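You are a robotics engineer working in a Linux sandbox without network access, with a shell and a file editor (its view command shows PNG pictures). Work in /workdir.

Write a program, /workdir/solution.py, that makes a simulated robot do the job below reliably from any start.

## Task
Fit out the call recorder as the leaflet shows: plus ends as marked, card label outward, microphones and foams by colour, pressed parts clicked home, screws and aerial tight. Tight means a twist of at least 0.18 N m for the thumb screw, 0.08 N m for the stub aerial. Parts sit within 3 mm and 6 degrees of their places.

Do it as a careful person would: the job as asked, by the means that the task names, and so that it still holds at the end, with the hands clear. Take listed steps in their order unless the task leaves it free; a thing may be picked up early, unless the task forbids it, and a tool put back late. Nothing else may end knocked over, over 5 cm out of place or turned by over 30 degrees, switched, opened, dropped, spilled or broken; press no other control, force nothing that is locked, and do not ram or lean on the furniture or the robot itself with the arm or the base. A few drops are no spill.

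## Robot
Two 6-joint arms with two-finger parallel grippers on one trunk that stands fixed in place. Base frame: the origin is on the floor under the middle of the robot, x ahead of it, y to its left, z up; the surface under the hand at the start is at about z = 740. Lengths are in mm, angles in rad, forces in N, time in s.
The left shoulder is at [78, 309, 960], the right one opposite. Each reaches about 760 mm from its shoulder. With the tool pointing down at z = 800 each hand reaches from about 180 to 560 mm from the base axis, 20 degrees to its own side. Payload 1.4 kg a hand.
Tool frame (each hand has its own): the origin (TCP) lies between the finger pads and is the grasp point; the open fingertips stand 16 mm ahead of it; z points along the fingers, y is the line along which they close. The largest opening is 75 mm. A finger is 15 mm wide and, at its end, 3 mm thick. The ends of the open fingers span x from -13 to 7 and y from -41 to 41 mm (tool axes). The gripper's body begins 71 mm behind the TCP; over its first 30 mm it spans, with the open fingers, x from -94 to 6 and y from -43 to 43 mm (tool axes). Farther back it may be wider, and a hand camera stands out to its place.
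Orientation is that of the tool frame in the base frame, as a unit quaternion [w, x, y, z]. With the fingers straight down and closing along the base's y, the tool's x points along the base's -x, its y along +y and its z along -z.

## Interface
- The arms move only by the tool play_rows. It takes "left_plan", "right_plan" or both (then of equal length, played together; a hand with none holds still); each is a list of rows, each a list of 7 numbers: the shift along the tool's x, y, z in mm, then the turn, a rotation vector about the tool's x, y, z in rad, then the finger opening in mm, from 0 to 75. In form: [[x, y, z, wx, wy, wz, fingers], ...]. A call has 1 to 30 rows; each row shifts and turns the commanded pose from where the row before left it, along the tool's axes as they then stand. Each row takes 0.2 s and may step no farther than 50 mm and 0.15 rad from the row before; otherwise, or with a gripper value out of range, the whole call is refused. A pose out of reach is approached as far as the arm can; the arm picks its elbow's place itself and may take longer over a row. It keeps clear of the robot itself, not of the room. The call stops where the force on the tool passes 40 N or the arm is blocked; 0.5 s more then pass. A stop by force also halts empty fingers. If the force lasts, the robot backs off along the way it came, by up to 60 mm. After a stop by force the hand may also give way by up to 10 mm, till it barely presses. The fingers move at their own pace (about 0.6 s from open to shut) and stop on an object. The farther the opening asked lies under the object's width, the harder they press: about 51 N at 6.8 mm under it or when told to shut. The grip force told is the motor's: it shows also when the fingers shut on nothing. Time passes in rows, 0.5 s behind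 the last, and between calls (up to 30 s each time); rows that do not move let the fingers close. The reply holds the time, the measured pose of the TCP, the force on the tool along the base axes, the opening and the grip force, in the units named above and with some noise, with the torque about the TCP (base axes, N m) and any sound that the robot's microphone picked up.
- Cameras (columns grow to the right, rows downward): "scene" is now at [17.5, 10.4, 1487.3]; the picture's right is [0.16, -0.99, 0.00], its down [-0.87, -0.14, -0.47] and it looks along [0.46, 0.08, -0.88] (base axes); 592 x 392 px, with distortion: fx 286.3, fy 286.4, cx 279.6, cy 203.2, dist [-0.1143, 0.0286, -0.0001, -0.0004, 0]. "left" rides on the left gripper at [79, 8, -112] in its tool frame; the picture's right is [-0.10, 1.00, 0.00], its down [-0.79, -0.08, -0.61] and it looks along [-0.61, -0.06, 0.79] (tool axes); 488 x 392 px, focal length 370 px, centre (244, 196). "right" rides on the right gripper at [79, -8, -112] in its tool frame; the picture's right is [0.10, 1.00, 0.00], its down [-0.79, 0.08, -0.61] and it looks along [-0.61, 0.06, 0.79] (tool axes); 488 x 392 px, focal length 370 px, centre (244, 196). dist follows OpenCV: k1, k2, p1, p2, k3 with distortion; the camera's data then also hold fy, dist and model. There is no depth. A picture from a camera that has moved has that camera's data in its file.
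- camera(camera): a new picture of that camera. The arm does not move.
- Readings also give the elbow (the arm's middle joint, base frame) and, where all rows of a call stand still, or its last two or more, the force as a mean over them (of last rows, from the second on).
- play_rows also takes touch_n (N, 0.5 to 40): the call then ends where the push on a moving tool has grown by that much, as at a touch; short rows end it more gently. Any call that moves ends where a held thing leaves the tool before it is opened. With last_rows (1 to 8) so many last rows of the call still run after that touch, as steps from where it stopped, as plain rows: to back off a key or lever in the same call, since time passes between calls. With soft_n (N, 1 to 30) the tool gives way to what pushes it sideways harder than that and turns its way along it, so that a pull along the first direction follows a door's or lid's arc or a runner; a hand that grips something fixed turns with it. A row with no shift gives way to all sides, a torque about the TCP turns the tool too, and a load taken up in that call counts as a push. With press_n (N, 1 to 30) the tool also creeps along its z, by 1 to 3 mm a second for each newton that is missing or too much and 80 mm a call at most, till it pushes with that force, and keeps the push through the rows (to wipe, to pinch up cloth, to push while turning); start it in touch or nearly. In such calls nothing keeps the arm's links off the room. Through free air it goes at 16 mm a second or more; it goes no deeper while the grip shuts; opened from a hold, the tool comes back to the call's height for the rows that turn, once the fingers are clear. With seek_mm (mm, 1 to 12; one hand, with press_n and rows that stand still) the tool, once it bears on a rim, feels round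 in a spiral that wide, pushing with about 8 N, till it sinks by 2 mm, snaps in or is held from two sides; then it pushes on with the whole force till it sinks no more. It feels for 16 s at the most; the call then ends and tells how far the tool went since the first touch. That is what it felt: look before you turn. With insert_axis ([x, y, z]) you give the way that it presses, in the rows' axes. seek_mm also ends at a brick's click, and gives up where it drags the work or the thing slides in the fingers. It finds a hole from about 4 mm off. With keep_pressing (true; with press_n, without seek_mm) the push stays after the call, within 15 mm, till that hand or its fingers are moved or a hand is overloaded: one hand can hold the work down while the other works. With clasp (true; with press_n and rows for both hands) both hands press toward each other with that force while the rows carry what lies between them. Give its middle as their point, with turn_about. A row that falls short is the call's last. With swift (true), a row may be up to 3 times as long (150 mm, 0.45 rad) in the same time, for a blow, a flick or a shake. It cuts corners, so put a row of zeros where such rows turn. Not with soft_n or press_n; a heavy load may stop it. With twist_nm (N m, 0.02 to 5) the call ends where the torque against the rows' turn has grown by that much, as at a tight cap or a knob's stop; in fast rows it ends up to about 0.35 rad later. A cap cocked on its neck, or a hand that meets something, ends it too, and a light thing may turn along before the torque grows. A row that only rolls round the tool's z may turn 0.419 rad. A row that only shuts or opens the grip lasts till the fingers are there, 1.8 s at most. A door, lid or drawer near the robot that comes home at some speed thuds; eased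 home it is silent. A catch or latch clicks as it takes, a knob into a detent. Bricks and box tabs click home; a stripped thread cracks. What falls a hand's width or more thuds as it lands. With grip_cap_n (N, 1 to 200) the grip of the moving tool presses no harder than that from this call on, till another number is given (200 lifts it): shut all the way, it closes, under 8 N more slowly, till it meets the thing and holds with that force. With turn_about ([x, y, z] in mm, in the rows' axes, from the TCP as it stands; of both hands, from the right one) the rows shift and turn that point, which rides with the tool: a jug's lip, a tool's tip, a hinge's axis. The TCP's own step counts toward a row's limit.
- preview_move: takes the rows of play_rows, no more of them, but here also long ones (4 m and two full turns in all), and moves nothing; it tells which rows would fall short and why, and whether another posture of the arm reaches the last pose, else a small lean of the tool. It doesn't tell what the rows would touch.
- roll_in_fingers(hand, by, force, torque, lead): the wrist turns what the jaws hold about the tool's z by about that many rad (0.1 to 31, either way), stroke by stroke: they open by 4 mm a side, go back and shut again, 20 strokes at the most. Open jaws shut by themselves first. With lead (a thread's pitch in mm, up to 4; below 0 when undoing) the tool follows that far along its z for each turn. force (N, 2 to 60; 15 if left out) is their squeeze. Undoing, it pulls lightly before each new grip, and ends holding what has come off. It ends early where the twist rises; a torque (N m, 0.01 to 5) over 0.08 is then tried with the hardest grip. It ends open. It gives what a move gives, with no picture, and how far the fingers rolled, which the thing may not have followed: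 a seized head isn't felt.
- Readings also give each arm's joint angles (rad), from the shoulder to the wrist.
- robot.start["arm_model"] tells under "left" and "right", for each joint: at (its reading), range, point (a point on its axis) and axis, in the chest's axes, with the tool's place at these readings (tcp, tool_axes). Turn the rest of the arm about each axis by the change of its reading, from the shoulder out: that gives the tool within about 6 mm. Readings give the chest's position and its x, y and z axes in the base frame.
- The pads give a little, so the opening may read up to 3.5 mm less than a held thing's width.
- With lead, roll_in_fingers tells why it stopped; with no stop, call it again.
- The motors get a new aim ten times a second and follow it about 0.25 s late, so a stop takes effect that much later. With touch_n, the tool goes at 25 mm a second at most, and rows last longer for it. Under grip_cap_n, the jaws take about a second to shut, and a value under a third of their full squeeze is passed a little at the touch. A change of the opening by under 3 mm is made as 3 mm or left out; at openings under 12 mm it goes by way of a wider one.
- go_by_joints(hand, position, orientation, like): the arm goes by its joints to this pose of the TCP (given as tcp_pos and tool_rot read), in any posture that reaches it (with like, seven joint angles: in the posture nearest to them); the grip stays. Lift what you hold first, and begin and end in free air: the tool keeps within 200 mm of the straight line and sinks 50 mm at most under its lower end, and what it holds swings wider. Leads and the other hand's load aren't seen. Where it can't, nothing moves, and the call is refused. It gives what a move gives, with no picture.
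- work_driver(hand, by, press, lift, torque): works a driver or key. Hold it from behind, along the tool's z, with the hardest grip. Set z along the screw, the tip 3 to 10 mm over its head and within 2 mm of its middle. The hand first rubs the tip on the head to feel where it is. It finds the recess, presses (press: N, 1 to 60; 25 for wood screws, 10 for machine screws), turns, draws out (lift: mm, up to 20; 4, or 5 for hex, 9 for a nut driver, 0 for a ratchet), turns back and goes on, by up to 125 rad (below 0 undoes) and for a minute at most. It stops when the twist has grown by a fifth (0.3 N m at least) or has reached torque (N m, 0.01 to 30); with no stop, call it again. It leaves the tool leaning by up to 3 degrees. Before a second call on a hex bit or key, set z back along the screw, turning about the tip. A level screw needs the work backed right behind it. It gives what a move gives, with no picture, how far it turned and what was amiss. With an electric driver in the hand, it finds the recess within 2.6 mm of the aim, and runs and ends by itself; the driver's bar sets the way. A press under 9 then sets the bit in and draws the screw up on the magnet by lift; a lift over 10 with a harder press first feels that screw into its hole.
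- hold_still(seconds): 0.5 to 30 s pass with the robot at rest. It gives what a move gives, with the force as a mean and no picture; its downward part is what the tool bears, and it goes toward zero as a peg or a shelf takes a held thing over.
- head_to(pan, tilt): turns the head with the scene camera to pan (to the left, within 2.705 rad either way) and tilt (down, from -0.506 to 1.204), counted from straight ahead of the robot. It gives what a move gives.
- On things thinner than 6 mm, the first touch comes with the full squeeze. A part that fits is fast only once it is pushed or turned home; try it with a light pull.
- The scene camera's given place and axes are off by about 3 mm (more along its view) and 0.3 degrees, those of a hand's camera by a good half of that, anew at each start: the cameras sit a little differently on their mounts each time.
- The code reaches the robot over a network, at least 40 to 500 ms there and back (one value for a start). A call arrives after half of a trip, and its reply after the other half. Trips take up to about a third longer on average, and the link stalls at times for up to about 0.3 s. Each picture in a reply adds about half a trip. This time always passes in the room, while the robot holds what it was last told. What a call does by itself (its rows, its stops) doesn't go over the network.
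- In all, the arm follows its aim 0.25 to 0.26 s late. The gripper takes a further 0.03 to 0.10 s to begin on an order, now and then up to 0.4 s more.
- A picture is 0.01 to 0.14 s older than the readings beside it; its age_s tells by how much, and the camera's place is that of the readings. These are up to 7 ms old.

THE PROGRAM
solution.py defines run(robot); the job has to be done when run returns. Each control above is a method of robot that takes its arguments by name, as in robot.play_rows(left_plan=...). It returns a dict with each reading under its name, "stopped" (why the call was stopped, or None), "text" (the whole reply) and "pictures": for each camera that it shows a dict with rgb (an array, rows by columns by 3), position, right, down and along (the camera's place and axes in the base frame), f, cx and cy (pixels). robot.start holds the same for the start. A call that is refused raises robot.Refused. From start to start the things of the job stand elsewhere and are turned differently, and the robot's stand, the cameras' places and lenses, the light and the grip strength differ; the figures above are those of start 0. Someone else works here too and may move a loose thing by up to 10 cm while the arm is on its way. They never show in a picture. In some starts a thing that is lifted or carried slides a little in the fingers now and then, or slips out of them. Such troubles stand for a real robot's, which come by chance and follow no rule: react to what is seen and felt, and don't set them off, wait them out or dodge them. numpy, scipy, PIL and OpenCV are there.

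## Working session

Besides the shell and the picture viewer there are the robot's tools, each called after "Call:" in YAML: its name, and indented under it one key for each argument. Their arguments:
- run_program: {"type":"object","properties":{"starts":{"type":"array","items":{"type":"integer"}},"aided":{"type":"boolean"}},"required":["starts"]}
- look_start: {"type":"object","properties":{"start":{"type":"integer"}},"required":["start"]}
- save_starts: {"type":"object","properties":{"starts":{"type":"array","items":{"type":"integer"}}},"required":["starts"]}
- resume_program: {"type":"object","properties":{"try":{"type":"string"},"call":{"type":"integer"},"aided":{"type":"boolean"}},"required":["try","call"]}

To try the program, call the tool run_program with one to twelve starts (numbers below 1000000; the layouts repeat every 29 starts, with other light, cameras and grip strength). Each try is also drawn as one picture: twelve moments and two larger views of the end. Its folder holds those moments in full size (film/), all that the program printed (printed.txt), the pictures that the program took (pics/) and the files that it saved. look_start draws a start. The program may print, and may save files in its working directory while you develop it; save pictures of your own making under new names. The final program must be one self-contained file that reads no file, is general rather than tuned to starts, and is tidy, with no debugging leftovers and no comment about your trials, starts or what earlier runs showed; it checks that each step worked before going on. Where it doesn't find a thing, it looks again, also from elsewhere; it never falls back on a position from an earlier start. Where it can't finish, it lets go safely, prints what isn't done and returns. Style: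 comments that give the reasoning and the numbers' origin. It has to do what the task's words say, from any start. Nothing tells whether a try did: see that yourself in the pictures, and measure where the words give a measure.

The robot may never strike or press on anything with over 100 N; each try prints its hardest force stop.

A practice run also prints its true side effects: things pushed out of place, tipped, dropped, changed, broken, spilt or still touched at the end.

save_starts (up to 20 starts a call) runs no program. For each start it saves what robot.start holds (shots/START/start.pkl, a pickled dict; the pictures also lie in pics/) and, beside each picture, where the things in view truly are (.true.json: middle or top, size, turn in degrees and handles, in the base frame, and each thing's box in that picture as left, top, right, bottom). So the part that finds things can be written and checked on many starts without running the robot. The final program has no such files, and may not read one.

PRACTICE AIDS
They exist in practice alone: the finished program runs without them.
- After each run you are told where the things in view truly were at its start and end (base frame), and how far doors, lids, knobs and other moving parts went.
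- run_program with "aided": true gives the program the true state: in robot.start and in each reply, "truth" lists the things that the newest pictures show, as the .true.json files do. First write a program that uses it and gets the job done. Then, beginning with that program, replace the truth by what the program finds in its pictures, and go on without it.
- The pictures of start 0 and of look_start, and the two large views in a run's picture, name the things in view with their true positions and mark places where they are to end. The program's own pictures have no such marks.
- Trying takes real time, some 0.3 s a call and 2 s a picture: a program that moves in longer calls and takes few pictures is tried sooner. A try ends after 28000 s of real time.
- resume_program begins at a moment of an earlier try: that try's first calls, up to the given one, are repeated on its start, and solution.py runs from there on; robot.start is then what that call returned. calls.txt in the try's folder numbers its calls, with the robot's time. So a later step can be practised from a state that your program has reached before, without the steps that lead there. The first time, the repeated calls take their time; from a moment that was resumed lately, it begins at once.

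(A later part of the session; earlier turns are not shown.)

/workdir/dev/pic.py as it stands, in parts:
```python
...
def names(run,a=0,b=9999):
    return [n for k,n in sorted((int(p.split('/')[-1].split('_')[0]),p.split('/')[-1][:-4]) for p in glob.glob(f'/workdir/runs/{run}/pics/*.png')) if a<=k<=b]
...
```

```bash
cd /workdir && cat dev/p7_hands.py
```

```text
from p6_plan import *

# ---------------------------------------------------------------- handling
GRASP = np.array([0, 0, 12.0])      # the point between the pads that is aimed


class Trouble(Exception):
    """A step did not come off; the robot looks again and tries anew."""


class Hands:
    """Looking for things, taking them and putting them down."""

    def __init__(self, robot):
        self.robot = robot
        self.world = World(robot)
        self.planner = Planner(self.world)
        self.glances = []       # (point, direction) of the looks taken so far
        self.trying = None      # (body, tool's pose) while a hand goes for something
        self.grips = {}         # the grip in which each arm last took something
        for arm in self.world.arms:
            arm.resync()

    # ------------------------------------------------------------ moving
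    def park(self, arm):
        """Out to the side, where the head's camera sees past the arm; a full hand stays over the table."""
        place = (330, 480 * arm.side, 900) if self.world.held(arm) else (130, 560 * arm.side, 1010)
        swing = arm.side * np.arctan2(abs(place[1]) - 300, place[0] - 60)
        q = angles(inv(arm.stand) @ shift(place) @ turn(swing * Z) @ DOWN)
        if np.abs(arm.q - q)[:3].max() > 0.1:
            self.travel(arm, q, rest=0)

    def go(self, arm, path, rest=2):
        if path is None:
            raise Trouble("there is no way for the arm")
        if not arm.follow(path, rest):
            raise Trouble(arm.reply["stopped"])

    def travel(self, arm, goal, rest=2):
        """Goes through free air. One arm works at a time."""
        if goal is None:
            raise Trouble("it is out of reach")
        self.go(arm, next(filter(None, (self.planner.route(arm, goal, room) for room in (25, 10, 3))), None), rest)
        if rest > 1 and np.abs(arm.q - goal).max() > 0.05:
            log("astray", arm.q - goal)
            if not self.world.held(arm):
                arm.resync()
            self.go(arm, [goal], rest)

    def glide(self, arm, T, step=10.0, rest=2):
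        self.go(arm, arm.line(T, step), rest)

    def hover(self, stance, body):
        """Brings the open hand over a stance and makes sure that the body is still there."""
        arm, self.trying = stance.arm, (body, stance.tool)
        self.park(self.world.other(arm))
        arm.resync()
        arm.grip = 75
        self.travel(arm, arm.solve(stance.raised(HOVER), 0.03))
        if not self.look(arm, body)[0] and not body.sure:
            view = self.world.look(arm)
            self.world.realign(view, [body])
            body.sure = bool(self.world.sight(view, body, 4))
            log("realigned", body.sure, arm.error[12:], view)
        if not body.sure:
            raise Trouble(f"the {body.name} is not where it was")

    def rise(self, arm, height=HOVER):
        """Draws the hand straight up, as far as the arm can, and away from the trunk."""
        stance = Stance(arm, None, arm.pose, 0, 0)
        stance.up += X * (8 - self.planner.leeway(arm, arm.q, PALM, 8)) / 20
        self.go(arm, arm.line(stance.raised(height), 7) or arm.line(stance.raised(height / 2), 7)
                or [arm.q - (0, height / 450, 0, 0, 0, 0)], 0)

    def recover(self):
        """After any trouble: notes what has failed or fallen, and raises the hands clear."""
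        self.planner.failed += [self.trying] if self.trying else []
        self.trying = None
        for arm in self.world.arms:
            arm.take(self.robot.hold_still(seconds=0.5))
            body = self.world.held(arm)
            if body and not self.gripping(arm, body):
                self.world.lose(body)
                body = None
            arm.load, arm.bias = Z * (body.kind.weight if body else 0), np.zeros(6)
            if not body and arm.grip < arm.width:
                arm.set_grip(min(arm.width + 10, 75), grip_cap_n=200)
            if arm.pose[2, 3] < TABLE + 130:
                self.rise(arm)

    # ----------------------------------------------------------- looking
    def survey(self):
        """Searches the whole table with the head's camera for the things that are missing."""
        world = self.world
        for arm in world.arms:
            self.park(arm)
        self.robot.head_to(pan=0.0, tilt=HEAD_TILT)
        view = world.look(world.head)
        for body in world.known([world.leaflet]):
            if body.kind.big:
                world.sight(view, body, enough=0.4)
        world.search(view, [b for b in world.things if not b.known and b.kind.big])
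        if all(b.known and not b.sure for b in (world.board, world.block)):
            world.tell_planks(view)
        world.search(view, [b for b in world.things if not (b.known or b.kind.big or b is world.card)])
        log("survey", view)
        if world.card.unseen is None and world.board.known:
            # The card is too small for this camera, but its holder is at one end of the board.
            clues = Clues(view, world.items(), 1)
            maps, near = clues.maps(CARD), np.c_[square(5) * 3, np.zeros(25)]
            world.board.local = max((world.board.pose @ turn(a * Z) for a in FLIPS), key=lambda T: clues.weigh(
                CARD, maps, T, apply(T @ HOLDER, CARD.middle) + near)[0].max())
            world.card.put(world.board.pose @ HOLDER, np.r_[1, 1, 0.5, 0.02, 0.02, 0.02], world.board)
        for body in world.things:
            if body.unseen is None:
                body.unseen = np.ones(len(world.spots), bool)
        return True

    def face(self, point, arms, distance, along=np.zeros(3)):
        """Takes a picture of a point with one of these arms: from a new side
        each time, and steeply or else `along` a line. Returns the view, or None."""
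        world, options = self.world, []
        for arm in arms:
            ray = arm.mount[:3, :3] @ unit((0, -0.18, 1))       # the fingers hide the picture's lower half
            radial = turn(np.arctan2(*(point - arm.foot[:3, 3])[1::-1]) * Z)
            obstacles = self.planner.obstacles(arm=arm if world.held(world.other(arm)) else None)
            for tilt, spin in itertools.product((-0.35, 0, 0.3, 0.6), both(0, 0.9, 1.7)):
                R = radial @ turn(-tilt * Y) @ turn(spin * Z) @ DOWN
                way = apply(R, ray)
                q = arm.solve(shift(point - apply(R, arm.mount[:3, 3]) - distance * way) @ R, 0.15)
                if q is not None and obstacles.clearance(arm.balls(q, self.planner.riders(arm)), far=50) > distance / 8.5:
                    stale = sum(max(0.7 - norm(way - w), 0) for p, w in self.glances if norm(p - point) < 60)
                    cost = 2 * way[2] + 2 * stale - 8 * abs(way @ along) + 0.15 * norm(q - arm.q)
                    options.append((cost, len(options), arm, q, way))
        if not options:
            return None
        _, _, arm, q, way = min(options)
        self.glances.append((point, way))
        if not world.held(world.other(arm)):
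            self.park(world.other(arm))
        if not world.held(arm):
            arm.grip = 75
        self.travel(arm, q)
        return world.look(arm)

    def inspect(self, point):
        """Measures and searches all round a point; with the hand that holds something, if one does."""
        world = self.world
        view = self.face(point, [a for a in world.arms if world.held(a)] or world.arms, 340)
        if view:
            world.review(view)
            log("inspect", view.carrier.name, point, "doubt:", [b.name for b in world.things if not b.sure], view)

    def locate(self):
        """Makes sure of all things: first where each is thought to be, then where
        it was last, then by the head's camera, and at last all over the table."""
        world, looks, surveys = self.world, {}, 0
        for _ in range(80):
            doubtful = [b for b in world.things if not b.sure and b is not world.leaflet]
            body = next((b for b in doubtful if b.known), None) or next((b for b in doubtful if b.unseen.any()), None)
            if body is None:
                return
            looks[body] = looks.get(body, 0) + 1
            if body.known and looks[body] % 4 == 0:
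                world.lose(body)
            elif body.known or (looks[body] == 1 and norm(body.centre) > 100):
                self.inspect(np.r_[body.centre[:2], np.clip(body.centre[2], TABLE, TABLE + 50)])
            elif surveys < 2:
                surveys += 1
                self.survey()
            elif body.kind.big:
                body.unseen[:] = False      # a hand's camera is too near to find it
            else:
                left = np.flatnonzero(body.unseen)
                k = left[np.linalg.norm(world.spots[left] - body.centre, axis=1).argmin()]
                body.unseen[k] = False
                self.inspect(world.spots[k])

    def look(self, arm, *bodies, slid=4.0, guesses=()):
        """Takes a picture, and measures the large things and `bodies` in it. A body that
        should show well and doesn't is in doubt. Returns which of them were found."""
        world = self.world
        view = world.look(arm)
        shares, found = world.shares(view), {}
        for body in world.known([world.leaflet]):
            if body in bodies:
                found[body] = world.sight(view, body, slid if shares[body] > 0.1 and not body.fitted else 0, guesses=guesses)
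                body.sure &= bool(found[body] or body.fitted or body.parent is arm or shares[body] < 0.3)
            elif body.kind.big and shares[body] > 0.05:
                world.sight(view, body, enough=0.45)
        log("look", arm.name, [(b.name, round(found.get(b, -1), 2), round(shares.get(b, -1), 2)) for b in bodies], view)
        return [bool(found.get(b)) for b in bodies]

    # ------------------------------------------------------------ taking
    def follow_up(self, body, stance):
        """The stance like this one, now that the body's pose is known better."""
        swivels = (0, -0.25, 0.25, -0.5, 0.5) if stance.swivel else (0,)
        stances = self.planner.stances(stance.arm, body, body.pose, stance.grip, self.planner.obstacles([body]),
                                       swivels=swivels, strict=False)
        if not stances:
            raise Trouble("there is no room for the hand")
        return min(stances, key=lambda s: s.cost + 4 * norm(gap(s.tool, stance.tool)[3:]))

    def approach(self, body, stance):
        """Brings the open fingers round a body, looking twice on the way."""
        arm = stance.arm
        self.hover(stance, body)
        stance = self.follow_up(body, stance)
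        arm.grip = stance.opening
        if norm(gap(arm.pose, stance.raised(HOVER)) * (1, 1, 1, 60, 60, 60)) > 12:
            self.travel(arm, arm.solve(stance.raised(HOVER), 0.03), rest=1)
        # The hand trails its command by up to 7 mm, so it is trimmed before it has less room than that.
        hand, obstacles = hand_balls(stance.opening), self.planner.obstacles()
        top = max((h + 7 for h in (14, 21, 28, 35) if obstacles.clearance(moved(stance.raised(h), hand), table=False) < 7),
                  default=14)
        self.glide(arm, stance.raised(max(top, 25)))
        self.look(arm, body)
        body.sure = True
        stance = self.follow_up(body, stance)
        if top < 25:
            arm.trim(GRASP, stance.raised(25), (3.5, 6, 0.06, 0.06), 3)
        for height in np.linspace(top, 0, 1 + int(np.ceil(top / 15))):
            if height < max(top, 25):
                self.glide(arm, stance.raised(max(height, 1)), 4)
            miss = arm.trim(GRASP, stance.raised(height), (1.8, 3, 0.04, 0.04) if height else (1.5, 1.5, 0.04, 0.04))
            # Once the fingers are down on both sides, the pads will make up for a miss across them.
            off = gap(stance.tool @ shift(GRASP), arm.pose @ shift(GRASP))
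            if miss > 2.5 and (height or norm(off[:3] / (4, 7, 3.5)) > 1 or norm(off[3:]) > 0.12):
                log("at grip", height, gap(stance.tool, arm.pose))
                raise Trouble(f"the fingers did not get round the {body.name}")
        log("at grip", top, gap(stance.tool, arm.pose))
        return stance

    def gripping(self, arm, body):
        """Whether the hand still holds a body. The light grip on a foam doesn't show in the motor's force."""
        if body.kind.soft:
            return "left the tool" not in arm.heard or self.look(arm, body)[0]
        return arm.reply[arm.name + "_grip_force"] > 5 and arm.width > 0.4

    def shut(self, body, stance, force=200):
        """Grips a body, and checks its width; the pads give by up to 3.5 mm."""
        arm, width = stance.arm, stance.grip.width
        if body.kind.soft:
            self.pinch(arm, width)
        else:
            arm.set_grip(0, grip_cap_n=force)
        arm.heard = ""
        log("shut", arm.width, arm.reply[arm.name + "_grip_force"])
        if not (self.gripping(arm, body) and -5 < arm.width - width < 2.5):
            body.sure = False
            raise Trouble(f"the fingers shut to {arm.width:.1f} mm on the {body.name}")

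    def pinch(self, arm, width):
        """Dents a foam by about 1.7 mm, which carries it; at 3 mm its bore no longer takes the microphone.
        The fingers overshoot by up to 1.5 mm and make no small steps, so they are set anew till it is right."""
        order = width - 1
        for _ in range(12):
            for opening in (order + 4.5, order, order):
                arm.grip = opening
                arm.play([arm.aim] * 2)
            miss = arm.width - width + 1.7
            log(" pinch", order, arm.width)
            if abs(miss) < 0.5:
                break
            order -= 0.5 * miss

    def take(self, body, stance):
        """Shuts the fingers that stand round a body."""
        arm = stance.arm
        self.shut(body, stance)
        local = inv(arm.pose) @ body.pose
        if not body.kind.big:
            # The pads have turned and centred it between them.
            due = inv(stance.grip.pose)
            axis = due[:3, 2] if abs(due[1, 2]) > 0.9 else local[:3, 2] * (1, 0, 1)
            pivot = apply(stance.grip.pose, (-1, 0, 9)) * Z
            local = frame(due[:3, 0], axis, apply(local, pivot) * (1, 0, 1)) @ shift(-pivot)
        body.put(arm.pose @ local, (1.2, 0.5, 1, 0.01, 0.025, 0.015), arm)
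        self.grips[arm], self.trying = stance.grip, None

    def lift(self, body, stance):
        """Takes a body up from where it rests. The pads set flat things straight; at round ones it looks."""
        stance = self.approach(body, stance)
        arm, rest = stance.arm, body.pose
        lay = inv(arm.pose) @ rest
        self.take(body, stance)
        arm.load, arm.load_at = Z * body.kind.weight, apply(body.local, body.kind.middle)
        self.glide(arm, stance.raised(HOVER), 6)
        log("lifted", gap(stance.raised(HOVER), arm.pose))
        if not body.kind.turns:
            # A short thing may be jammed askew as it lay, and a foam may have stayed behind.
            self.look(arm, body, guesses=[arm.pose @ lay] + [rest] * body.kind.soft)
            log("in hand", gap(inv(stance.grip.pose), body.local), errs(self.world, [body]))
            if norm(body.centre - apply(rest, body.kind.middle)) < HOVER / 3:
                body.put(body.pose, (3, 3, 3, 0.1, 0.1, 0))
                body.sure = False
                raise Trouble(f"the {body.name} did not come along")

    def placing(self, arm, goals):
        """The best stance to put the held body at one of the goals, as it now lies in the hand."""
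        body = self.world.held(arm)
        grip, obstacles = Grip(inv(body.local), self.grips[arm].width), self.planner.obstacles([body])
        stances = [s for goal in goals for s in self.planner.stances(arm, body, goal, grip, obstacles, True, strict=False)]
        return min(stances, key=lambda s: s.cost, default=None)

    def relax(self, arm):
        """Takes the lead for a load or a push off the joints, so that the hand doesn't jump when it opens."""
        arm.load = np.zeros(3)
        arm.step([], np.zeros(0))

    def let_go(self, arm, opening, parent=None):
        """Opens, draws back and looks how the body has come to rest."""
        body = self.world.held(arm)
        self.relax(arm)
        pose = body.pose
        arm.set_grip(opening)
        body.put(pose, np.zeros(6), parent)
        self.world.belief.loosen(body.slot, self.world.freedom(body) * 2 + (0, 0, 1.5, 0.01, 0.01, 0))
        self.draw_back(arm, body)

    def draw_back(self, arm, body):
        """Rises from a body that the hand has left, and measures it."""
        self.trying = None
        self.rise(arm)
        arm.grip = 75
        arm.play([arm.aim] * 3)
        body.sure = self.look(arm, *[b for b in (body.parent, body) if b])[-1]

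    def set_down(self, arm, goal):
        """Puts the held body on the table."""
        body, stance = self.world.held(arm), self.placing(arm, [goal])
        if stance is None:
            raise Trouble(f"the {body.name} can't be put there")
        there = stance.tool @ body.local
        self.travel(arm, arm.solve(stance.raised(HOVER), 0.03))
        self.look(arm, body)
        stance.tool = there @ inv(body.local)
        self.glide(arm, stance.raised(10), 8, 1)
        self.glide(arm, stance.raised(-1), 3)
        log("down", gap(stance.tool, arm.pose), arm.reply[arm.name + "_force"])
        high = apply(body.pose, body.kind.mesh.points)[:, 2].min() - apply(there, body.kind.mesh.points)[:, 2].min()
        if high > 1:
            arm.dip(apply(body.local, body.kind.middle), high + 1)
        self.let_go(arm, stance.opening)

    def drag(self, body, ways=None):
        """Draws a body that no grip can take over the table, with the shut fingertips."""
        plan = self.planner.rake(body, ways)
        if plan:
            self.hover(plan[0], body)
            plan = self.planner.rake(body, ways)
        if plan is None:
            raise Trouble(f"the {body.name} is out of reach")
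        stance, way = plan
        arm = stance.arm
        before = body.centre  # DEV
        log("drag", body.name, arm.name, stance.cost, way, stance.tool[:3, 2], stance.tool[:3, 0], apply(stance.tool, FINGERTIP) - before, truth_line(body))
        self.park(self.world.other(arm))
        arm.grip = 0
        self.travel(arm, arm.solve(stance.raised(HOVER)))
        self.glide(arm, stance.raised(8), 8)
        arm.trim(FINGERTIP, stance.raised(8), (2, 3, 0.05, 0.05), 4)
        self.glide(arm, stance.tool, 4, 0)
        # The soft wrist needs a lead both for the push and for the pull, which is about half of push and weight.
        push = min(2 + 2 * body.kind.weight, 8)
        path, arm.load_at = arm.line(shift(way) @ stance.tool, 4), FINGERTIP
        pull = unit(way) * (push + body.kind.weight) / 2
        for arm.load, leg in ((-Z * push / 2, [arm.q]), (-Z * push, [arm.q]), (pull - Z * push, path)):
            self.go(arm, leg, 1)
            log(" dragging", apply(arm.pose, FINGERTIP) - before, arm.reply[arm.name + "_force"])
        self.relax(arm)
        body.put(shift(way * 0.7) @ body.pose, self.world.freedom(body) * norm(way) / 4)
        self.draw_back(arm, body)
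        log("dragged", body.sure, body.centre - before, truth_line(body))
        body.sure = False       # it may have rolled on, or stayed behind
```

```bash
cd /workdir && sed -n 1,330p dev/p8_job.py
```

```text
from p7_hands import *

# --------------------------------------------------------------------- job

class Place:
    """Where a part goes on its host. It first meets the host `entry` mm over that place,
    finds its way in from `capture` mm aside (along the host's x and y), and then rests `loose`
    mm over it till it is pushed (with `push` N at most) or turned (to `torque` N m)."""

    def __init__(self, name, parts, host, local, entry, capture, loose, push=0.0, clicks=False, torque=0.0):
        self.name, self.parts, self.host, self.local = name, parts, host, local
        self.entry, self.capture, self.loose = entry, capture * np.ones(2), loose
        self.push, self.clicks, self.torque = push, clicks, torque
        self.kind, self.part = parts[0].kind, None      # part: the one that is fitted here
        self.lead = self.kind.middle if self.kind is CELL else np.zeros(3)      # the point that is aimed
        self.searches = 0       # how often its part has been searched for in vain
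        self.balks = 0          # how often no hand has had room at its part
        self.misses = 0         # how often the held part has not gone in
        self.pushes = 0         # how often it has had the full push
        self.turned = 0.0       # how far it has been screwed in, in rad
        self.felt = False       # whether it has clicked, or stopped the turning hand

    @property
    def pose(self):
        return self.host.pose @ self.local

    def goals(self):
        """Both ends of the drier are alike."""
        flips = (0, np.pi) if self.kind is DRIER else (0,)
        return [self.pose @ about(self.kind.middle, np.r_[0, 0, 0, a, 0, 0]) for a in flips]

    def miss(self, part):
        """How far a part is from here sideways and upward, and by what angle."""
        way = part.centre - apply(self.pose, self.kind.middle)
        if self.kind.turns:
            return norm(way[:2]), way[2], norm(gap(self.pose, part.pose)[3:])
        return norm(way[:2]), way[2], min(np.arccos(np.clip(goal[:3, 2] @ part.pose[:3, 2], -1, 1)) for goal in self.goals())

    def holds(self, part):
        """Whether a part rests in the mouth of this place."""
        aside, high, angle = self.miss(part)
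        if self.kind.big:
            return aside < 4 and high < self.loose + 2 and angle < 0.04
        return aside < 6 + 10 * angle and -6 < high < self.loose + 5 and angle < 0.25


class Aim:
    """A held part on its way to a place, and how it is to be turned there."""

    def __init__(self, stance, part, place):
        self.arm, self.part, self.place = stance.arm, part, place
        self.spin = inv(place.pose) @ stance.tool @ part.local
        self.lead = apply(inv(self.spin), place.lead)       # the aimed point, on the part

    @property
    def tip(self):
        """The aimed point, on the tool."""
        return apply(self.part.local, self.lead)

    @property
    def over(self):
        """Where that point is, counted from where it is to end."""
        return apply(self.part.pose, self.lead) - apply(self.place.pose @ self.spin, self.lead)

    def tool(self, height, aside=(0, 0)):
        return shift(*aside, height) @ self.place.pose @ self.spin @ inv(self.part.local)

    def trim(self, height, aside, within, **options):
        """Sets the part at this height, to `within` mm sideways."""
        kind = self.part.kind
        yaw = 0.005 if kind.big else 0.02 if kind.turns or kind is CELL else 0.2
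        self.arm.trim(self.tip, self.tool(height, aside), (within, 1.8, 0.012 if kind.big else 0.03, yaw), **options)

    def poise(self, height, aside):
        """Sets the part so that a dip will bring it to the mouth at `aside`. Returns where it will truly come."""
        drift, entry = self.arm.arc(self.tip)[0][:2], self.place.entry
        self.trim(height, aside - drift * (height - entry), max(0.35 * self.place.capture.min(), 0.4), drift=drift)
        return self.over[:2] + drift * (self.over[2] - entry)

    def dip(self, height):
        self.arm.dip(self.tip, self.over[2] - height)

    def probe(self, height):
        """Whether the part gets down to this height. It goes in dips that press with some 5 N where they meet a rim."""
        lead, stalls = 5 / (STIFF[1] * self.arm.arc(self.tip)[1] ** 2), 0
        while self.over[2] > height and stalls < 2:
            before = self.over[2]
            self.dip(max(min(before, max(self.place.entry, before - 4.5)) - lead, height - 4.5))
            stalls += before - self.over[2] < 1.5
        return self.over[2] < height


class Job(Hands):
    """Fits out the recorder."""

    def __init__(self, robot):
        super().__init__(robot)
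        w = self.world
        self.origin = None      # where the block stood, if it has had to be moved
        # In the leaflet's order. A push fit takes 25 N at most.
        lying = turn(HALF * Y) @ shift(-CELL.middle)        # all four plus marks are on the cradles' +x side
        self.places = [Place("cell", w.cells, w.case, shift(*xy, 22) @ lying, 18, 2, 8, 32, True) for xy in CRADLES]
        self.places += [Place("card", [w.card], w.case, shift(*SLOT, FLOOR), 11, (4, 0.8), 5, 32, True),
                        Place("drier", [w.drier], w.case, shift(*RING, FLOOR), 9, 1.2, 0, 8),
                        Place("lid", [w.lid], w.case, shift(0, BOSSES[0][1], RIM - 6), 6, 1.2, 0, 12)]
        self.places += [Place("thumb screw", w.screws, w.lid, shift(x, 0, 0), 23, 1.6, 5.7, torque=0.18) for x, _ in BOSSES]
        self.places += [Place("aerial", [w.aerial], w.case, shift(*STUD, DECK), 9, 1.4, 3, torque=0.08)]
        self.places += [Place(c + " microphone", [w.microphones[c]], w.case, shift(*xy, DECK - 12), 12, 1.8, 2, 32, True)
                        for c, xy in reversed(SOCKETS.items())]
        for colour, foam in w.foams.items():
            foam.perch = Place(colour + " foam", [foam], w.case, shift(*SOCKETS[colour], 69), 24, 2.2, 1.5, 32, True)
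            self.places.append(foam.perch)

    # ---------------------------------------------------------- planning
    def puts(self, part, goals, keys):
        """Of the (arm, grip) in `keys`, those that can put a part at a goal, with their costs."""
        obstacles, out = self.planner.obstacles([part]), {}
        for arm, grip in keys:
            costs = [s.cost for goal in goals for s in self.planner.stances(arm, part, goal, grip, obstacles, placing=True)]
            if costs:
                out[arm, grip] = min(costs)
        return out

    def direct(self, part, place, takes, choosy=True):
        """(cost, stance) of the best way to take a part and fit it in one go, or None.
        A screw's head is too short to be swivelled into line by the pads."""
        keys = [key for key, s in takes.items() if not choosy or (s.grip.fits and not (s.swivel and part.kind is SCREW))]
        puts = self.puts(part, place.goals(), keys)
        return min(((takes[key].cost + cost, takes[key]) for key, cost in puts.items()), key=lambda t: t[0], default=None)

    def stops(self, part, tilts, avoid=()):
        """Poses on the table, at these tilts, where a part may be laid down for a while; best first, with their costs."""
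        world, kind = self.world, part.kind
        obstacles, reach = self.planner.obstacles([part], extra=avoid), min(kind.size, 60)
        step, yaws = (20, 12) if kind.big else (40, 8)
        spots = np.mgrid[280:580:step, -480:481:step, TABLE:TABLE + 1].reshape(3, -1).T
        room = obstacles.distances(np.c_[spots + 12 * Z, np.full(len(spots), reach)], far=60, table=False)
        room = np.minimum(room, world.inside(spots) - reach - 40)       # round things may roll
        far = np.max([np.linalg.norm((spots - arm.foot[:3, 3])[:, :2], axis=1) for arm in world.arms], 0)
        cost = np.maximum(far - 480, 0) / 60 + 30 / np.maximum(room, 1)
        for k, tilt in itertools.product([k for k in np.argsort(cost) if room[k] > 12], tilts):
            lying = turn(tilt * Y) @ shift(-kind.middle)
            lying[2, 3] -= apply(lying, kind.mesh.points)[:, 2].min()
            for yaw in np.arange(yaws) * 2 * np.pi / yaws if tilt or kind.turns else [0]:
                pose = shift(spots[k]) @ turn(yaw * Z) @ lying
                balls = moved(pose, kind.balls)
                if not kind.big or min(obstacles.clearance(balls, table=False), world.inside(balls).min() - 15) > 12:
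                    yield cost[k], pose

    def detour(self, part, takes, place=None, avoid=()):
        """(cost, stance, pose) of the best way to lay a part down elsewhere, or None.
        It costs 100 more if the part can't be taken from there straight to its place."""
        planner, obstacles = self.planner, self.planner.obstacles([part])
        fitting = [(arm, grip) for arm in self.world.arms for grip in GRIPS[part.kind] if grip.fits]
        ends = self.puts(part, place.goals(), fitting) if place else {}
        starts, finals, options = sorted(takes, key=lambda key: takes[key].cost), sorted(ends, key=ends.get), []
        tilts = {part.kind.tilts[0], min(part.kind.tilts, key=lambda tilt: abs(np.cos(tilt) - part.pose[2, 2]))}
        poses, enough, most = (1000, 40, 400) if part.kind.big else (300, 12, 80)       # bounds on the time spent
        for cost, pose in itertools.islice(self.stops(part, tilts, avoid), poses):
            puts = ((takes[a, g], s) for a, g in starts[:20]
                    for s in planner.stances(a, part, pose, g, obstacles, placing=True))
            for take, put in itertools.islice(puts, 1):
                onward = (s.cost + ends[a, g] for a, g in finals for s in planner.stances(a, part, pose, g, obstacles)[:1])
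                rest = min(itertools.islice(onward, 4), default=100 * bool(place))
                options.append((cost + take.cost + put.cost + rest, take, pose))
            if sum(o[0] < 100 for o in options) > enough or len(options) > most:
                break
        return min((o for o in options if norm(gap(part.pose, o[2]) * (1, 1, 1, 80, 80, 0)) > 30 or o[0] < 100),
                   key=lambda o: o[0], default=None)

    def relay(self, part, detour):
        """Carries out a detour; with none, drags the part."""
        if detour is None:
            return self.drag(part)
        _, stance, pose = detour
        log("relay", part.name, stance.arm.name, round(_, 1), pose[:3, 3], pose[:3, 2])
        self.lift(part, stance)
        self.set_down(stance.arm, pose)

    def put_aside(self, arm):
        """Lays down whatever a hand holds: as it rests, or else aslant, so that it tips over the last bit.
        If the fingertips stand out beyond it, it is let go a little higher."""
        body = self.world.held(arm)
        tilts = body.kind.tilts + ([-0.15, 0.15] if body.kind.big else [1.2, 1.9, 0.8, 2.3, 0.4, 2.7])
        for height, tilt in itertools.product((0, 8, 20), tilts):
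            for _, pose in itertools.islice(self.stops(body, [tilt]), 300):
                if self.placing(arm, [shift(height * Z) @ pose]):
                    return self.set_down(arm, shift(height * Z) @ pose)
        raise Trouble(f"there is nowhere to put the {body.name}")

    def unblock(self, part):
        """Lays another loose part elsewhere, if only that is in the hand's way. Returns whether it has."""
        near = drum(200, (TABLE, TABLE + 60), part.centre[:2])
        for other in self.world.known([part, self.world.card]):
            loose = not (other.kind.big or other.fitted)
            if loose and norm(other.centre - part.centre) < 200 and self.planner.takes(part, [other]):
                detour = self.detour(other, self.planner.takes(other), avoid=[near])
                if detour:
                    self.relay(other, detour)
                    return True
        return False

    def shunt(self, part):
        """Draws the block, and what stands on it, a little away from a part that lies along it.
        It has to stay within 5 cm of its place. Returns whether it has."""
        world, block = self.world, self.world.block
        if not block.known:
            return False
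        gaps = {b: np.abs(apply(inv(block.pose), b.centre))[:2] - BLOCK.solids[0][1][:2] for b in world.known([block])}
        if not 0 < gaps[part].max() < 40:
            return False
        self.origin = block.centre if self.origin is None else self.origin
        left, wall = 26 - norm(block.centre - self.origin), block.pose[:3, gaps[part].argmax()]
        load = [b for b in gaps if gaps[b].max() < 0]
        obstacles = self.planner.obstacles([block, *load])
        ways = [apply(turn(a * Z), left * np.sign((block.centre - part.centre) @ wall) * wall) for a in (0, -0.4, 0.4)]
        ways = [way for way in ways if obstacles.clearance(moved(shift(way) @ block.pose, BLOCK.balls), table=False) > 5]
        if left < 12 or not ways or not self.planner.rake(block, ways):
            return False
        for body in load:
            body.put(body.pose, world.freedom(body), block)
        self.drag(block, ways)
        return True

    def fetch(self, parts, place):
        """Takes one of these parts in a grip that will fit it, or brings one nearer to that."""
        takes = {p: self.planner.takes(p) for p in parts}
        if not any(takes.values()):
            if self.unblock(parts[0]) or (place.balks and self.shunt(parts[0])):
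                return
            place.balks += 1        # by turns, it is tried with less room and dragged
            takes = {p: self.planner.takes(p, strict=not place.balks % 2) for p in parts}
        plans = [(*plan, p) for p in parts for plan in [self.direct(p, place, takes[p])] if plan]
        if not plans:
            part = max(parts, key=lambda p: len(takes[p]))
            if part is self.world.card:
                return self.place_case()
            detour = self.detour(part, takes[part], place)
            makeshift = (detour is None or detour[0] > 100) and self.direct(part, place, takes[part], choosy=False)
            if not makeshift:
                return self.relay(part, detour)
            plans = [(*makeshift, part)]
        _, stance, part = min(plans, key=lambda plan: plan[0])
        log("=====", place.name, part.name, stance.arm.name, round(_, 1), stance.tool[:3, 2], truth_line(part))
        place.misses, place.pushes, place.turned, place.felt = 0, 0, 0.0, False
        self.lift(part, stance)

    # ------------------------------------------------------------ the case
    def awkwardness(self, pose):
        """What speaks against working on the case at this pose: each place has to be
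        in reach of an upright hand, best of the one on whose side its part lies."""
        world, cost = self.world, 0.0
        feet = np.array([arm.foot[:2, 3] for arm in world.arms])
        for place in self.places:
            if place.part is None:
                local = place.local if place.host is world.case else self.places[6].local @ place.local
                far = np.linalg.norm(apply(pose @ local, place.lead)[:2] - feet, axis=1)
                near = np.linalg.norm(np.mean([p.centre[:2] for p in place.parts], 0) - feet, axis=1).argmin()
                limit = 470 if place.torque else 490
                cost += max(far.min() - limit, 0) / 3 + np.clip(far[near] - limit, 0, 60) / 150
        return cost

    def card_cost(self, pose, takes):
        """The card can't be laid down, so with the case at this pose one of its `takes` has to fit it."""
        goal, trunk = pose @ self.places[4].local, self.planner.trunk
        return min((0.4 * (take.cost + put.cost) - 2 for (arm, grip), take in takes.items() for put in
                    self.planner.stances(arm, self.world.card, goal, grip, trunk, placing=True)), default=20 * bool(takes))

    def place_case(self):
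        """One step toward having the case within reach. Returns whether it is there."""
        world, planner, case = self.world, self.planner, self.world.case
        small = [b for b in world.known() if not b.kind.big and not b.rides(case) and b.parent is None]
        large = planner.obstacles([case] + small + [b for b in world.known() if b.rides(case)])
        corners = np.array([(x, y, 0) for x in (-115, 115) for y in (-81, 81)])
        rim = np.array([(*(a + (b - a) * t)[:2], 8, 3) for a, b in zip(corners[[0, 1, 3, 2]], corners[[1, 3, 2, 0]])
                        for t in np.arange(0, 1, 0.1)])

        def outlook(pose):
            own = Obstacles([slab((-115, 115), (-81, 81), (0, 60))])
            blocking = [b for b in small if own.clearance(moved(inv(pose) @ b.pose, b.kind.balls), table=False) < 22]
            return self.awkwardness(pose), large.clearance(moved(pose, rim), far=70, table=False), blocking

        options = []
        for x, y, yaw in np.mgrid[310:480:20, -200:201:25, 0:6.28:np.pi / 12].reshape(3, -1).T:
            pose = shift(x, y, TABLE) @ turn(yaw * Z)
            if world.inside(apply(pose, corners)).min() > 25 and self.awkwardness(pose) < 5:
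                cost, room, blocking = outlook(pose)
                if room > 14:
                    options.append((cost + 20 / room + 1.2 * len(blocking) + 1, len(options), pose, blocking))
        cards = planner.takes(world.card) if world.card.known and not world.card.fitted else {}
        staying = self.awkwardness(case.pose) + self.card_cost(case.pose, cards)
        log("case: staying", staying, "best", [round(o[0], 1) for o in sorted(options)[:3]])
        if not options or staying < min(options)[0] + 1:
            return True
        takes, best = planner.takes(case), None
        for cost, _, pose, blocking in sorted(options)[:200]:
            if best and cost > best[0] - 1.5:
                break
            cost += self.card_cost(pose, cards)
            obstacles = planner.obstacles([case] + blocking)
            for (arm, grip), take in sorted(takes.items(), key=lambda t: t[1].cost)[:12]:
                for put in planner.stances(arm, case, pose, grip, obstacles, placing=True)[:1]:
                    total = cost + 0.4 * (take.cost + put.cost)
                    if best is None or total < best[0]:
                        best = total, take, pose, blocking
        if staying < (best[0] - 1.5 if best else 8):
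            return True
        if best is None:
            self.drag(case)
            return False
        _, take, pose, blocking = best
        log("case to", pose[:2, 3], yaw_of(pose), take.arm.name, take.grip.width, take.tool[:3, 2], [b.name for b in blocking])
        if blocking:
            avoid = [(pose @ shift(0, 0, 25), np.array([125, 91, 25]), False)]
            self.relay(blocking[0], self.detour(blocking[0], planner.takes(blocking[0]), avoid=avoid))
        else:
            self.lift(case, take)
            self.set_down(take.arm, pose)
        return False

    # ------------------------------------------------------------- fitting
    def line_up(self, aim):
        """Brings the held part over its place, and looks at both."""
        world, arm, part, place = self.world, aim.arm, aim.part, aim.place
        hosts = [world.case] + [place.host] * (place.host is not world.case)
        # The lid comes down a little away from the deck, whose top is 12 mm over the rim.
        # The card is looked at beside its slot, which looks like its edge.
        clear, away = {LID: (12, 3), CARD: (place.entry + 3, 16)}.get(part.kind, (place.entry, 0))
        shy = -away * world.case.pose[:2, 1]
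        self.park(world.other(arm))
```

```bash
cd /workdir && sed -n 331,660p dev/p8_job.py; cat dev/pic.py; cat dev/drv_mic.py
```

```text
        self.travel(arm, arm.solve(aim.tool(clear + 30, shy), 0.03))
        self.look(arm, *hosts, part)
        if not (self.gripping(arm, part) and world.case.sure):
            raise Trouble(f"the {part.name} or the case is not where it was")
        shy *= part is world.lid
        self.glide(arm, aim.tool(clear + 14, shy), 8, 0)
        self.glide(arm, aim.tool(clear + 6, shy), 3)
        self.look(arm, *hosts, *[part] * (part is not world.card), slid=1.5)
        log("in hand", gap(inv(self.grips[arm].pose), part.local), errs(world, [*hosts, part]))

    def feel(self, aim, depth):
        """Hops till the held part sinks `depth` mm into the mouth of its place. The pictures leave some doubt of
        where that is: each hop goes for the likeliest spot, and one that fails makes those round it unlikely."""
        world, arm, part, place = self.world, aim.arm, aim.part, aim.place
        point, height = apply(part.pose, aim.lead), place.entry + (3 if part is world.lid else 4.5)
        A = (part.motion(point) - place.host.motion(point))[:2]
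        doubt, spots = 2 * A @ world.belief.cov @ A.T + np.eye(2), square(41) * 6
        chance = np.exp(-0.5 * (spots @ np.linalg.inv(doubt) * spots).sum(1)) + 0.01
        mouth = place.host.pose[:2, :2] / place.capture
        near = np.linalg.norm((spots[:, None] - spots) @ mouth, axis=-1) < 1
        rest = np.inf       # the height at which the last hop ended
        for _ in range(3 if part.kind.soft else 12):
            if part is world.lid and rest > place.entry + 2:
                # It is over the deck, or has come to rest on it.
                aim.dip(17)
                shy = -3 * world.case.pose[:2, 1]
                aim.trim(17, shy, 1.2, tries=4)
                self.glide(arm, aim.tool(8.5, shy), 3)
            aside = aim.poise(height, spots[(near @ chance * (1 - 0.002 * (spots ** 2).sum(1))).argmax()])
            if part.kind.soft:
                # A foam that meets the rim slides in the light grip, which only a picture tells.
                aim.dip(place.entry - 2)
                self.glide(arm, aim.tool(place.entry - 11, aside), 2)
                self.look(arm, part, slid=2, guesses=[shift(0, 0, place.entry - aim.over[2]) @ part.pose])
            sunk = aim.over[2] < place.entry - depth if part.kind.soft else aim.probe(place.entry - depth)
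            log("hop", aside @ place.host.pose[:2, :2], "->", aim.over @ place.host.pose[:3, :3], arm.reply[arm.name + "_force"], np.sqrt(np.diag(doubt)))
            if sunk:
                return (aside + aim.over[:2]) / 2
            chance[np.linalg.norm((spots - aside) @ mouth, axis=1) < 1] *= 0.15
            rest = aim.over[2]
            if part is not world.lid:
                height = np.clip(rest + 4, height, place.entry + 9)
            aim.dip(height)
        place.misses += 2 * part.kind.soft      # it has slid as far as the fingers allow
        raise Trouble(f"the {part.name} did not find its way in")

    def thread(self, aim):
        """Starts the card in its slot, which is only 0.6 mm longer and 1 mm wider than it. It goes in aslant, its low
        corner 4 mm short of one end; then it is drawn to that end, sunk, and set upright. Returns where the slot is."""
        arm, card, place = aim.arm, aim.part, aim.place
        lean, side = abs(aim.spin[0, 2]), np.sign(aim.spin[0, 2])
        way, aim.lead = side * place.pose[:3, 0], 12 * side * X
        aim.spin = shift(8 * side * X) @ aim.spin @ shift(-aim.lead)
        # A touch on the slot's wall tells how far the card stands out of the fingers.
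        aim.poise(place.entry + 8, 3.4 * place.pose[:2, 1])
        aim.probe(place.entry - 7)
        log("touch", aim.over @ place.pose[:3, :3], arm.reply[arm.name + "_force"])
        if abs(aim.over[2] - place.entry) < 6:
            card.local = inv(arm.pose) @ shift(0, 0, place.entry - aim.over[2]) @ card.pose
        aim.dip(place.entry + 4.5)
        self.feel(aim, 8.5 * lean)
        arm.load_at = aim.tip
        for pull in (2, 2.6, 3.2):      # more would turn it in the fingers
            arm.load = pull * way
            arm.unload()
            log("pulled", aim.over @ place.pose[:3, :3], arm.reply[arm.name + "_force"])
            if norm(aim.over[:2]) > 12.5:       # the slot's end would have held it
                raise Trouble("the card has missed its slot")
            if aim.probe(place.entry - 5):
                break
            log("drawn", aim.over @ place.pose[:3, :3], arm.reply[arm.name + "_force"])
        aim.spin, arm.load = np.eye(4), way - 3 * Z
        self.glide(arm, aim.tool(aim.over[2], aim.over[:2]), 2, 1)
        aim.lead, arm.load = place.lead, 0.5 * way
        log("upright", aim.over @ place.pose[:3, :3], arm.reply[arm.name + "_force"])
        return aim.over[:2]

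    def study(self, place):
        """The hand that holds the card sees it on edge, which doesn't show how it leans in its own plane.
        So a free hand looks at its face: in the other one, or in the slot, where it may be wedged on a corner."""
        world, card, wedges = self.world, self.world.card, []
        holder = card.parent if card.parent in world.arms else None
        if holder:
            self.travel(holder, holder.solve(shift(380, 220 * holder.side, 900) @ DOWN))
        else:
            for lean in both(0.3, 0.55, 0.8, 1.05, 1.3):
                side, sin, cos = np.sign(lean), abs(np.sin(lean)), np.cos(lean)
                corner = shift(side * (12 - 24 * sin ** 2), 0, 12 - 24 * sin * cos)
                wedges.append(place.pose @ corner @ turn(lean * Y) @ shift(-12 * side * X))
        view = self.face(card.centre, [a for a in world.arms if a is not holder], 300 if holder else 240, card.pose[:3, 1])
        if view:
            world.sight(view, world.case)
            world.belief.loosen(card.slot, (2, 0, 3, 0, 0.15, 0))
            card.sure = bool(world.sight(view, card, 0.5, guesses=wedges) or holder)
            log("study", card.sure, gap(place.pose if not holder else holder.pose @ inv(self.grips[holder].pose), card.pose), card.pose[:3, 2], errs(world, [card, world.case]), truth_line(card), view)

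    def seat(self, arm, place):
        """Lowers the held part into the mouth of its place. Returns the stance."""
        part = self.world.held(arm)
        choices = [place.goals()]
        if part.kind is CARD:
            # At 0.14 rad, its low corner sinks 3 mm before the other one meets the rim.
            choices = [[place.pose @ turn(a * Y) for a in both(lean)] for lean in (0.14, 0.09)]
        stance = next(filter(None, (self.placing(arm, goals) for goals in choices)), None)
        place.misses += 1
        if stance is None:
            place.misses += 3
            raise Trouble(f"the {part.name} lies badly in the hand")
        aim = Aim(stance, part, place)
        self.line_up(aim)
        if part.kind.soft:
            # A foam cocks on the head's rim up to 5 mm down. Once it is well beyond
            # that it is let go, lest it pinch the head, and slides on by itself.
            self.feel(aim, 7.5)
            self.relax(arm)
            arm.set_grip(self.grips[arm].width + 3)
            arm.play([arm.aim] * 2)
            part.local = inv(arm.pose) @ shift(0, 0, place.loose) @ place.pose
            return stance
        aside = self.thread(aim) if part.kind is CARD else self.feel(aim, min(4.5, (place.entry - place.loose) / 2))
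        self.glide(arm, aim.tool(place.loose - 4, aside), 3)
        log("glided", aim.over, arm.reply[arm.name + "_force"])
        if aim.over[2] > place.loose + 2.5 and "snap" not in arm.heard:
            self.press(arm, aim.tip, 6)
        doubt = np.clip((place.entry - place.loose) / 2, 3.5, 5)       # a picture may misjudge the height by 3 mm
        if (aim.over[2] > place.loose + doubt or norm(aim.over[:2]) > 9) and "snap" not in arm.heard:
            raise Trouble(f"the {part.name} did not go down into its place")
        return stance

    def press(self, arm, tip, most):
        """Pushes straight down at `tip`, harder and harder, till there is a click."""
        start, arm.load = arm.pose, np.zeros(3)
        for force in np.linspace(0, most, 1 + int(np.ceil(most / 6)))[1:]:
            q = arm.solve(shift(0, 0, (arm.pose - start)[2, 3]) @ start, 0.02)
            q = arm.q.copy() if q is None else q
            arm.bear(tip, q, force + np.array([-4, -2, -1, 0, 0]))
            log("bear", force, (arm.pose - start)[:3, 3], arm.reply[arm.name + "_force"], arm.reply["stopped"], self.peek(arm))
            if arm.reply["stopped"] or "snap" in arm.heard:
                break
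        arm.bear(tip, arm.q.copy(), force * np.array([0.6, 0.3, 0, 0]))

    def peek(self, arm):  # DEV
        pass  # DEV

    def press_home(self, arm, place, tip=None):
        self.press(arm, apply(self.world.held(arm).local, place.lead) if tip is None else tip, place.push)
        place.pushes += 1
        place.felt |= "snap" in arm.heard

    def tamp(self, part, place):
        """Pushes a foam down with the fingertips on its top; in a grip it would pinch the microphone."""
        grip, obstacles = Grip(shift(0, 0, part.kind.length) @ DOWN @ shift(-FINGERTIP), 0), self.planner.obstacles([part])
        stance = min((s for arm in self.world.arms for s in self.planner.stances(arm, part, part.pose, grip, obstacles)),
                     key=lambda s: s.cost, default=None)
        if stance is None:
            raise Trouble(f"the hand can't stand over the {part.name}")
        self.hover(stance, part)
        stance = self.follow_up(part, stance)
        arm, arm.grip, arm.heard = stance.arm, 8, ""
        self.glide(arm, stance.raised(7), 6)
        arm.trim(FINGERTIP, stance.raised(7), (1.2, 3, 0.03, 0.2), 5)
        self.glide(arm, stance.tool, 4, 0)
        self.press_home(arm, place, FINGERTIP)
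        part.put(place.pose, (1, 1, 3, 0.03, 0.03, 0), place.host)
        self.draw_back(arm, part)

    def sweep(self, arm, part, pose, grip):
        """The longest run of stances, 15 degrees apart, through which a hand can turn clockwise."""
        stances = sorted(self.planner.stances(arm, part, pose, grip, self.planner.obstacles([part])),
                         key=lambda s: -arm.solve(s.tool)[5])
        breaks = [k + 1 for k, (a, b) in enumerate(zip(stances, stances[1:])) if norm(gap(a.tool, b.tool)[3:]) > 0.3]
        return max(np.split(np.array(stances, object), breaks), key=len)

    def tighten(self, part, place):
        """Turns a screw or the aerial, stroke by stroke, till it is tight. Both have a pitch of 1 mm."""
        def due():
            return shift(0, 0, max(place.loose - place.turned / (2 * np.pi), 0)) @ place.pose

        part.put(due(), (0.7, 0.7, 1.5, 0.02, 0.02, 0), place.host)
        run = max((self.sweep(arm, part, part.pose, grip) for arm in self.world.arms
                   for grip in GRIPS[part.kind] if grip.pose[2, 2] < -0.99), key=len)
        if len(run) < 4:
            raise Trouble(f"there is no room to turn the {part.name}")
        arm, grip, opening = run[0].arm, run[0].grip, min(s.opening for s in run)
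        first, axis = inv(part.pose) @ run[0].tool, inv(grip.pose)[:3, 3]
        self.approach(part, run[0])
        if not place.holds(part):
            raise Trouble(f"the {part.name} is not in its thread")
        # A stroke has to fit into one call. The pads slip at some 0.013 N m for each newton
        # of grip; they are set to slip at about twice the twist asked, which spares the thread.
        span, squeeze, stiff = min((len(run) - 1) * np.pi / 12, 3.9), 10 + 90 * place.torque, 0
        log("strokes of", span, arm.name, opening, truth_line(part))
        for _ in range(int(2 * np.pi * (place.loose + 2) / span) + 8):
            path = [arm.solve(due() @ first @ about(axis, np.r_[0, 0, 0, 0, 0, a]), 0.02) for a in np.arange(0, span, 0.132)]
            path = [q for q in path if q is not None][:9 if stiff else None]       # slipping pads creep off the head
            if not path:
                raise Trouble(f"the {part.name} is out of reach")
            self.go(arm, [q for q in path[::-1] if q[5] > arm.q[5]] or path[:1], 1)
            arm.trim(GRASP, arm.frames(path[0])[-1], (1.2, 2, 0.03, 0.1), 4)
            self.shut(part, run[0], squeeze)
            arm.load, arm.load_at = -3 * Z, GRASP       # a light push starts the thread
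            arm.follow(path, 0)
            stop, twist = arm.reply["stopped"] or "", abs(arm.reply[arm.name + "_torque"][2])
            place.turned += abs(path[0][5] - arm.q[5])
            astray = norm((apply(arm.pose, axis) - place.pose[:3, 3])[:2])
            log(" stroke", _, round(twist, 2), round(place.turned, 1), gap(arm.frames(path[-1])[-1], arm.pose), arm.reply[arm.name + "_force"], arm.width, stop)
            self.relax(arm)
            arm.set_grip(opening, grip_cap_n=200)
            if astray > 15 or (stop and "left the tool" not in stop):
                raise Trouble(stop or f"the {part.name} does not turn true")
            # The joints' friction adds up to 0.08 N m to the reading. So the twist has to be felt
            # twice, and more often if it comes before the thread can have run down.
            if twist > place.torque + 0.08:
                stiff += 1
            elif stop or twist > 0.11:
                squeeze *= 1.15     # the pads slip too soon
            if stiff >= (2 if place.turned > 5 * place.loose else 4):
                place.felt = True
                break
        part.put(due(), (0.7, 0.7, 1.5, 0.02, 0.02, 0), place.host)
        self.draw_back(arm, part)

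    def fit(self, arm, place):
        """Sets the held part into its place, and presses it home if the hand stands upright."""
        part, arm.heard = self.world.held(arm), ""
        stance = self.seat(arm, place)
        if place.push and not part.kind.soft and arm.pose[2, 2] < -0.95:
            self.press_home(arm, place)
        place.felt |= "snap" in arm.heard
        self.let_go(arm, stance.opening, place.host)

    def finish(self, part, place):
        """Brings home a part that rests in the mouth of its place."""
        if place.torque:
            return self.tighten(part, place)
        if part.kind.soft:
            return self.tamp(part, place)
        upright = [s for s in self.planner.takes(part).values() if s.tool[2, 2] < -0.95 and s.grip.fits]
        if not upright:
            raise Trouble(f"the hand can't stand over the {part.name}")
        stance = self.approach(part, min(upright, key=lambda s: s.cost + 30 * s.tool[2, 2]))
        self.take(part, stance)
        self.press_home(stance.arm, place)
        self.let_go(stance.arm, stance.opening, place.host)

    def check(self, part, place):
        """Counts a part as fitted if it has clicked, or is tight and looks so. Where only the pictures
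        can tell, they must have shown it within narrower bounds; a part that should have clicked
        must also have had the full push twice."""
        if part is self.world.card and not place.felt:
            self.study(place)
        aside, high, angle = place.miss(part)
        if place.felt:
            home = place.clicks or (aside < 6 and -6 < high < 3 and angle < 0.2)
        else:
            home = (part.sure and aside < 3 and -4 < high < 2.5 and angle < (0.025 if part.kind.big else 0.11)
                    and not place.torque and place.pushes >= 2 * place.clicks)
        log("check", part.name, home, place.felt, place.pushes, part.sure, np.array([aside, high, angle]), truth_line(part), truth_line(self.world.case))
        place.felt &= home
        if home:
            part.put(part.pose if part.kind.big else place.pose, np.repeat([0.3, 0.002], 3), place.host)
            part.sure = part.fitted = True
            place.part = part

    def advance(self, place):
        """One step toward having a part fitted at this place. Returns whether it is."""
        world = self.world
        self.locate()
        arm = next((a for a in world.arms if world.held(a)), None)
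        parts = [p for p in place.parts if p.known and not p.fitted]
        if not (parts and world.case.known):
            place.searches += 1
            for body in [world.case, *place.parts]:
                body.unseen |= place.searches < 3       # it may have been overlooked
            raise Trouble(f"no {place.name} or no case is to be seen")
        part = world.held(arm) if arm else next((p for p in parts if place.holds(p)), None)
        if arm and (part not in parts or (place.misses > 2 and part is not world.card)):
            self.put_aside(arm)         # a new grip may do better, but a card can't be taken off the table
        elif arm:
            if part is world.card and place.misses:
                self.study(place)
            self.fit(arm, place)
            self.check(part, place)
        elif part:
            self.finish(part, place)
            self.check(part, place)
        elif self.awkwardness(world.case.pose) < 8 or self.place_case():
            self.fetch(parts, place)
        return place.part is not None

    def persist(self, step, tries):
        """Repeats a step till it tells that it is done."""
        troubled = False
        for _ in range(tries):
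            try:
                if troubled:
                    self.recover()
                troubled = False
                if step():
                    return True
            except (Trouble, self.robot.Refused) as trouble:
                print("Trying again:", trouble)
                troubled = True
        return False

    def tidy(self):
        """Empties both hands and takes them out of the way."""
        self.recover()
        for arm in self.world.arms:
            if self.world.held(arm):
                self.put_aside(arm)
            self.park(arm)
        return True

    def prepare(self):
        """One step toward knowing where all things are and having the case within reach. Returns whether it is so."""
        self.locate()
        return self.world.case.known and self.place_case()

    def work(self):
        """The whole job. Each step builds on those before it, so the work ends at one that can't be done."""
        if self.persist(self.survey, 4):
            self.persist(self.prepare, 12)
            for place in self.places:
                if not self.persist(lambda: self.advance(place), 24):
                    break
        self.persist(self.tidy, 4)
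        undone = [place.name for place in self.places if place.part is None]
        print("Not fitted: " + ", ".join(undone) if undone else "The recorder is fitted out.")
"""dev: pictures of an unaided try"""
import sys,json; sys.path.insert(0,'/workdir/dev')
from tw import *
import p5_world
from PIL import Image
def picture(run,name):
    p=json.load(open(f'/workdir/runs/{run}/pics/{name}.json'));p['rgb']=np.array(Image.open(f'/workdir/runs/{run}/pics/{name}.png').convert('RGB'));return p
def world(s):
    return World(Fake(pickle.load(open(f'/workdir/shots/{s}/start.pkl','rb'))))
def parked(w):
    for arm in w.arms:
        place=(130,560*arm.side,1010);sw=arm.side*np.arctan2(260,70)
        arm.q=arm.motors=angles(inv(arm.stand)@shift(place)@turn(sw*Z)@DOWN)
def montage(run,names,cols=4,sc=.6,out='/workdir/tmp/a.png'):
    ims=[]
    for n in names:
        im=cv2.resize(picture(run,n)['rgb'],(int(488*sc),int(392*sc)),interpolation=cv2.INTER_AREA);cv2.putText(im,n,(2,12),0,.45,(0,255,255));ims.append(im)
    while len(ims)%cols: ims.append(ims[0]*0)
    cv2.imwrite(out,np.vstack([np.hstack(ims[k:k+cols]) for k in range(0,len(ims),cols)])[:,:,::-1])
def names(run,a=0,b=9999):
    return [n for k,n in sorted((int(p.split('/')[-1].split('_')[0]),p.split('/')[-1][:-4]) for p in glob.glob(f'/workdir/runs/{run}/pics/*.png')) if a<=k<=b]
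if __name__=='__main__':
    run,a,b=sys.argv[1],int(sys.argv[2]),int(sys.argv[3]);step=int(sys.argv[4]) if len(sys.argv)>4 else 1
    montage(run,names(run,a,b)[::step][:20],5 if len(names(run,a,b)[::step])>12 else 4,.52 if len(names(run,a,b)[::step])>12 else .65)
import sys; sys.path.insert(0,'/workdir/dev')
from hx import *
if not hasattr(Job,'_x'):
    Job._x=1
    adv0=Job.advance
    Job.advance=lambda s,p: True if not('microphone' in p.name or 'foam' in p.name) else adv0(s,p)
def run(robot):
    h=attach(robot,Job);G["most"]=8;G["cap"]=800;G['tr']=0
    try: h.work()
    except Capped: print('capped')
    summary(h)
```

```bash
cd /workdir && cat runs/036_start1010/printed.txt | head -60; python - <<'E'
import sys; sys.path.insert(0,'dev')
from pic import *
print(' '.join(names('036_start1010',1200,2400)))
E
python dev/pic.py 036_start1010 1240 1480
```

```text
Trying again: the yellow microphone did not find its way in
Trying again: the yellow microphone did not find its way in
Trying again: the yellow microphone did not find its way in
Trying again: the yellow microphone did not find its way in
Trying again: the yellow microphone did not find its way in
Trying again: the yellow microphone did not find its way in
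Trying again: the yellow microphone did not find its way in
Trying again: the yellow microphone did not find its way in
Trying again: the yellow microphone did not find its way in
Trying again: the yellow microphone did not find its way in
Trying again: the yellow microphone did not find its way in
Trying again: the yellow microphone did not find its way in
Trying again: the yellow microphone did not find its way in
Trying again: the yellow microphone did not find its way in
Trying again: the yellow microphone did not find its way in
Not fitted: yellow microphone, red microphone, red foam, yellow foam
1207_right 1215_right 1219_right 1221_right 1224_right 1234_right 1238_right 1242_right 1333_right 1337_right 1339_right 1435_right 1437_right 1441_right 1525_right 1534_right 1538_right 1541_right 1549_right 1553_right 1557_right 1635_right 1639_right 1723_right 1727_right 1816_right 1825_right 1829_right 1832_right 1834_right 1844_right 1846_right 1851_right 1855_right 1943_right 1947_right 2039_right 2043_right 2129_right 2138_right 2142_right 2145_right 2153_right 2155_right 2157_right 2161_right 2165_right 2250_right 2254_right 2335_right 2340_right
```

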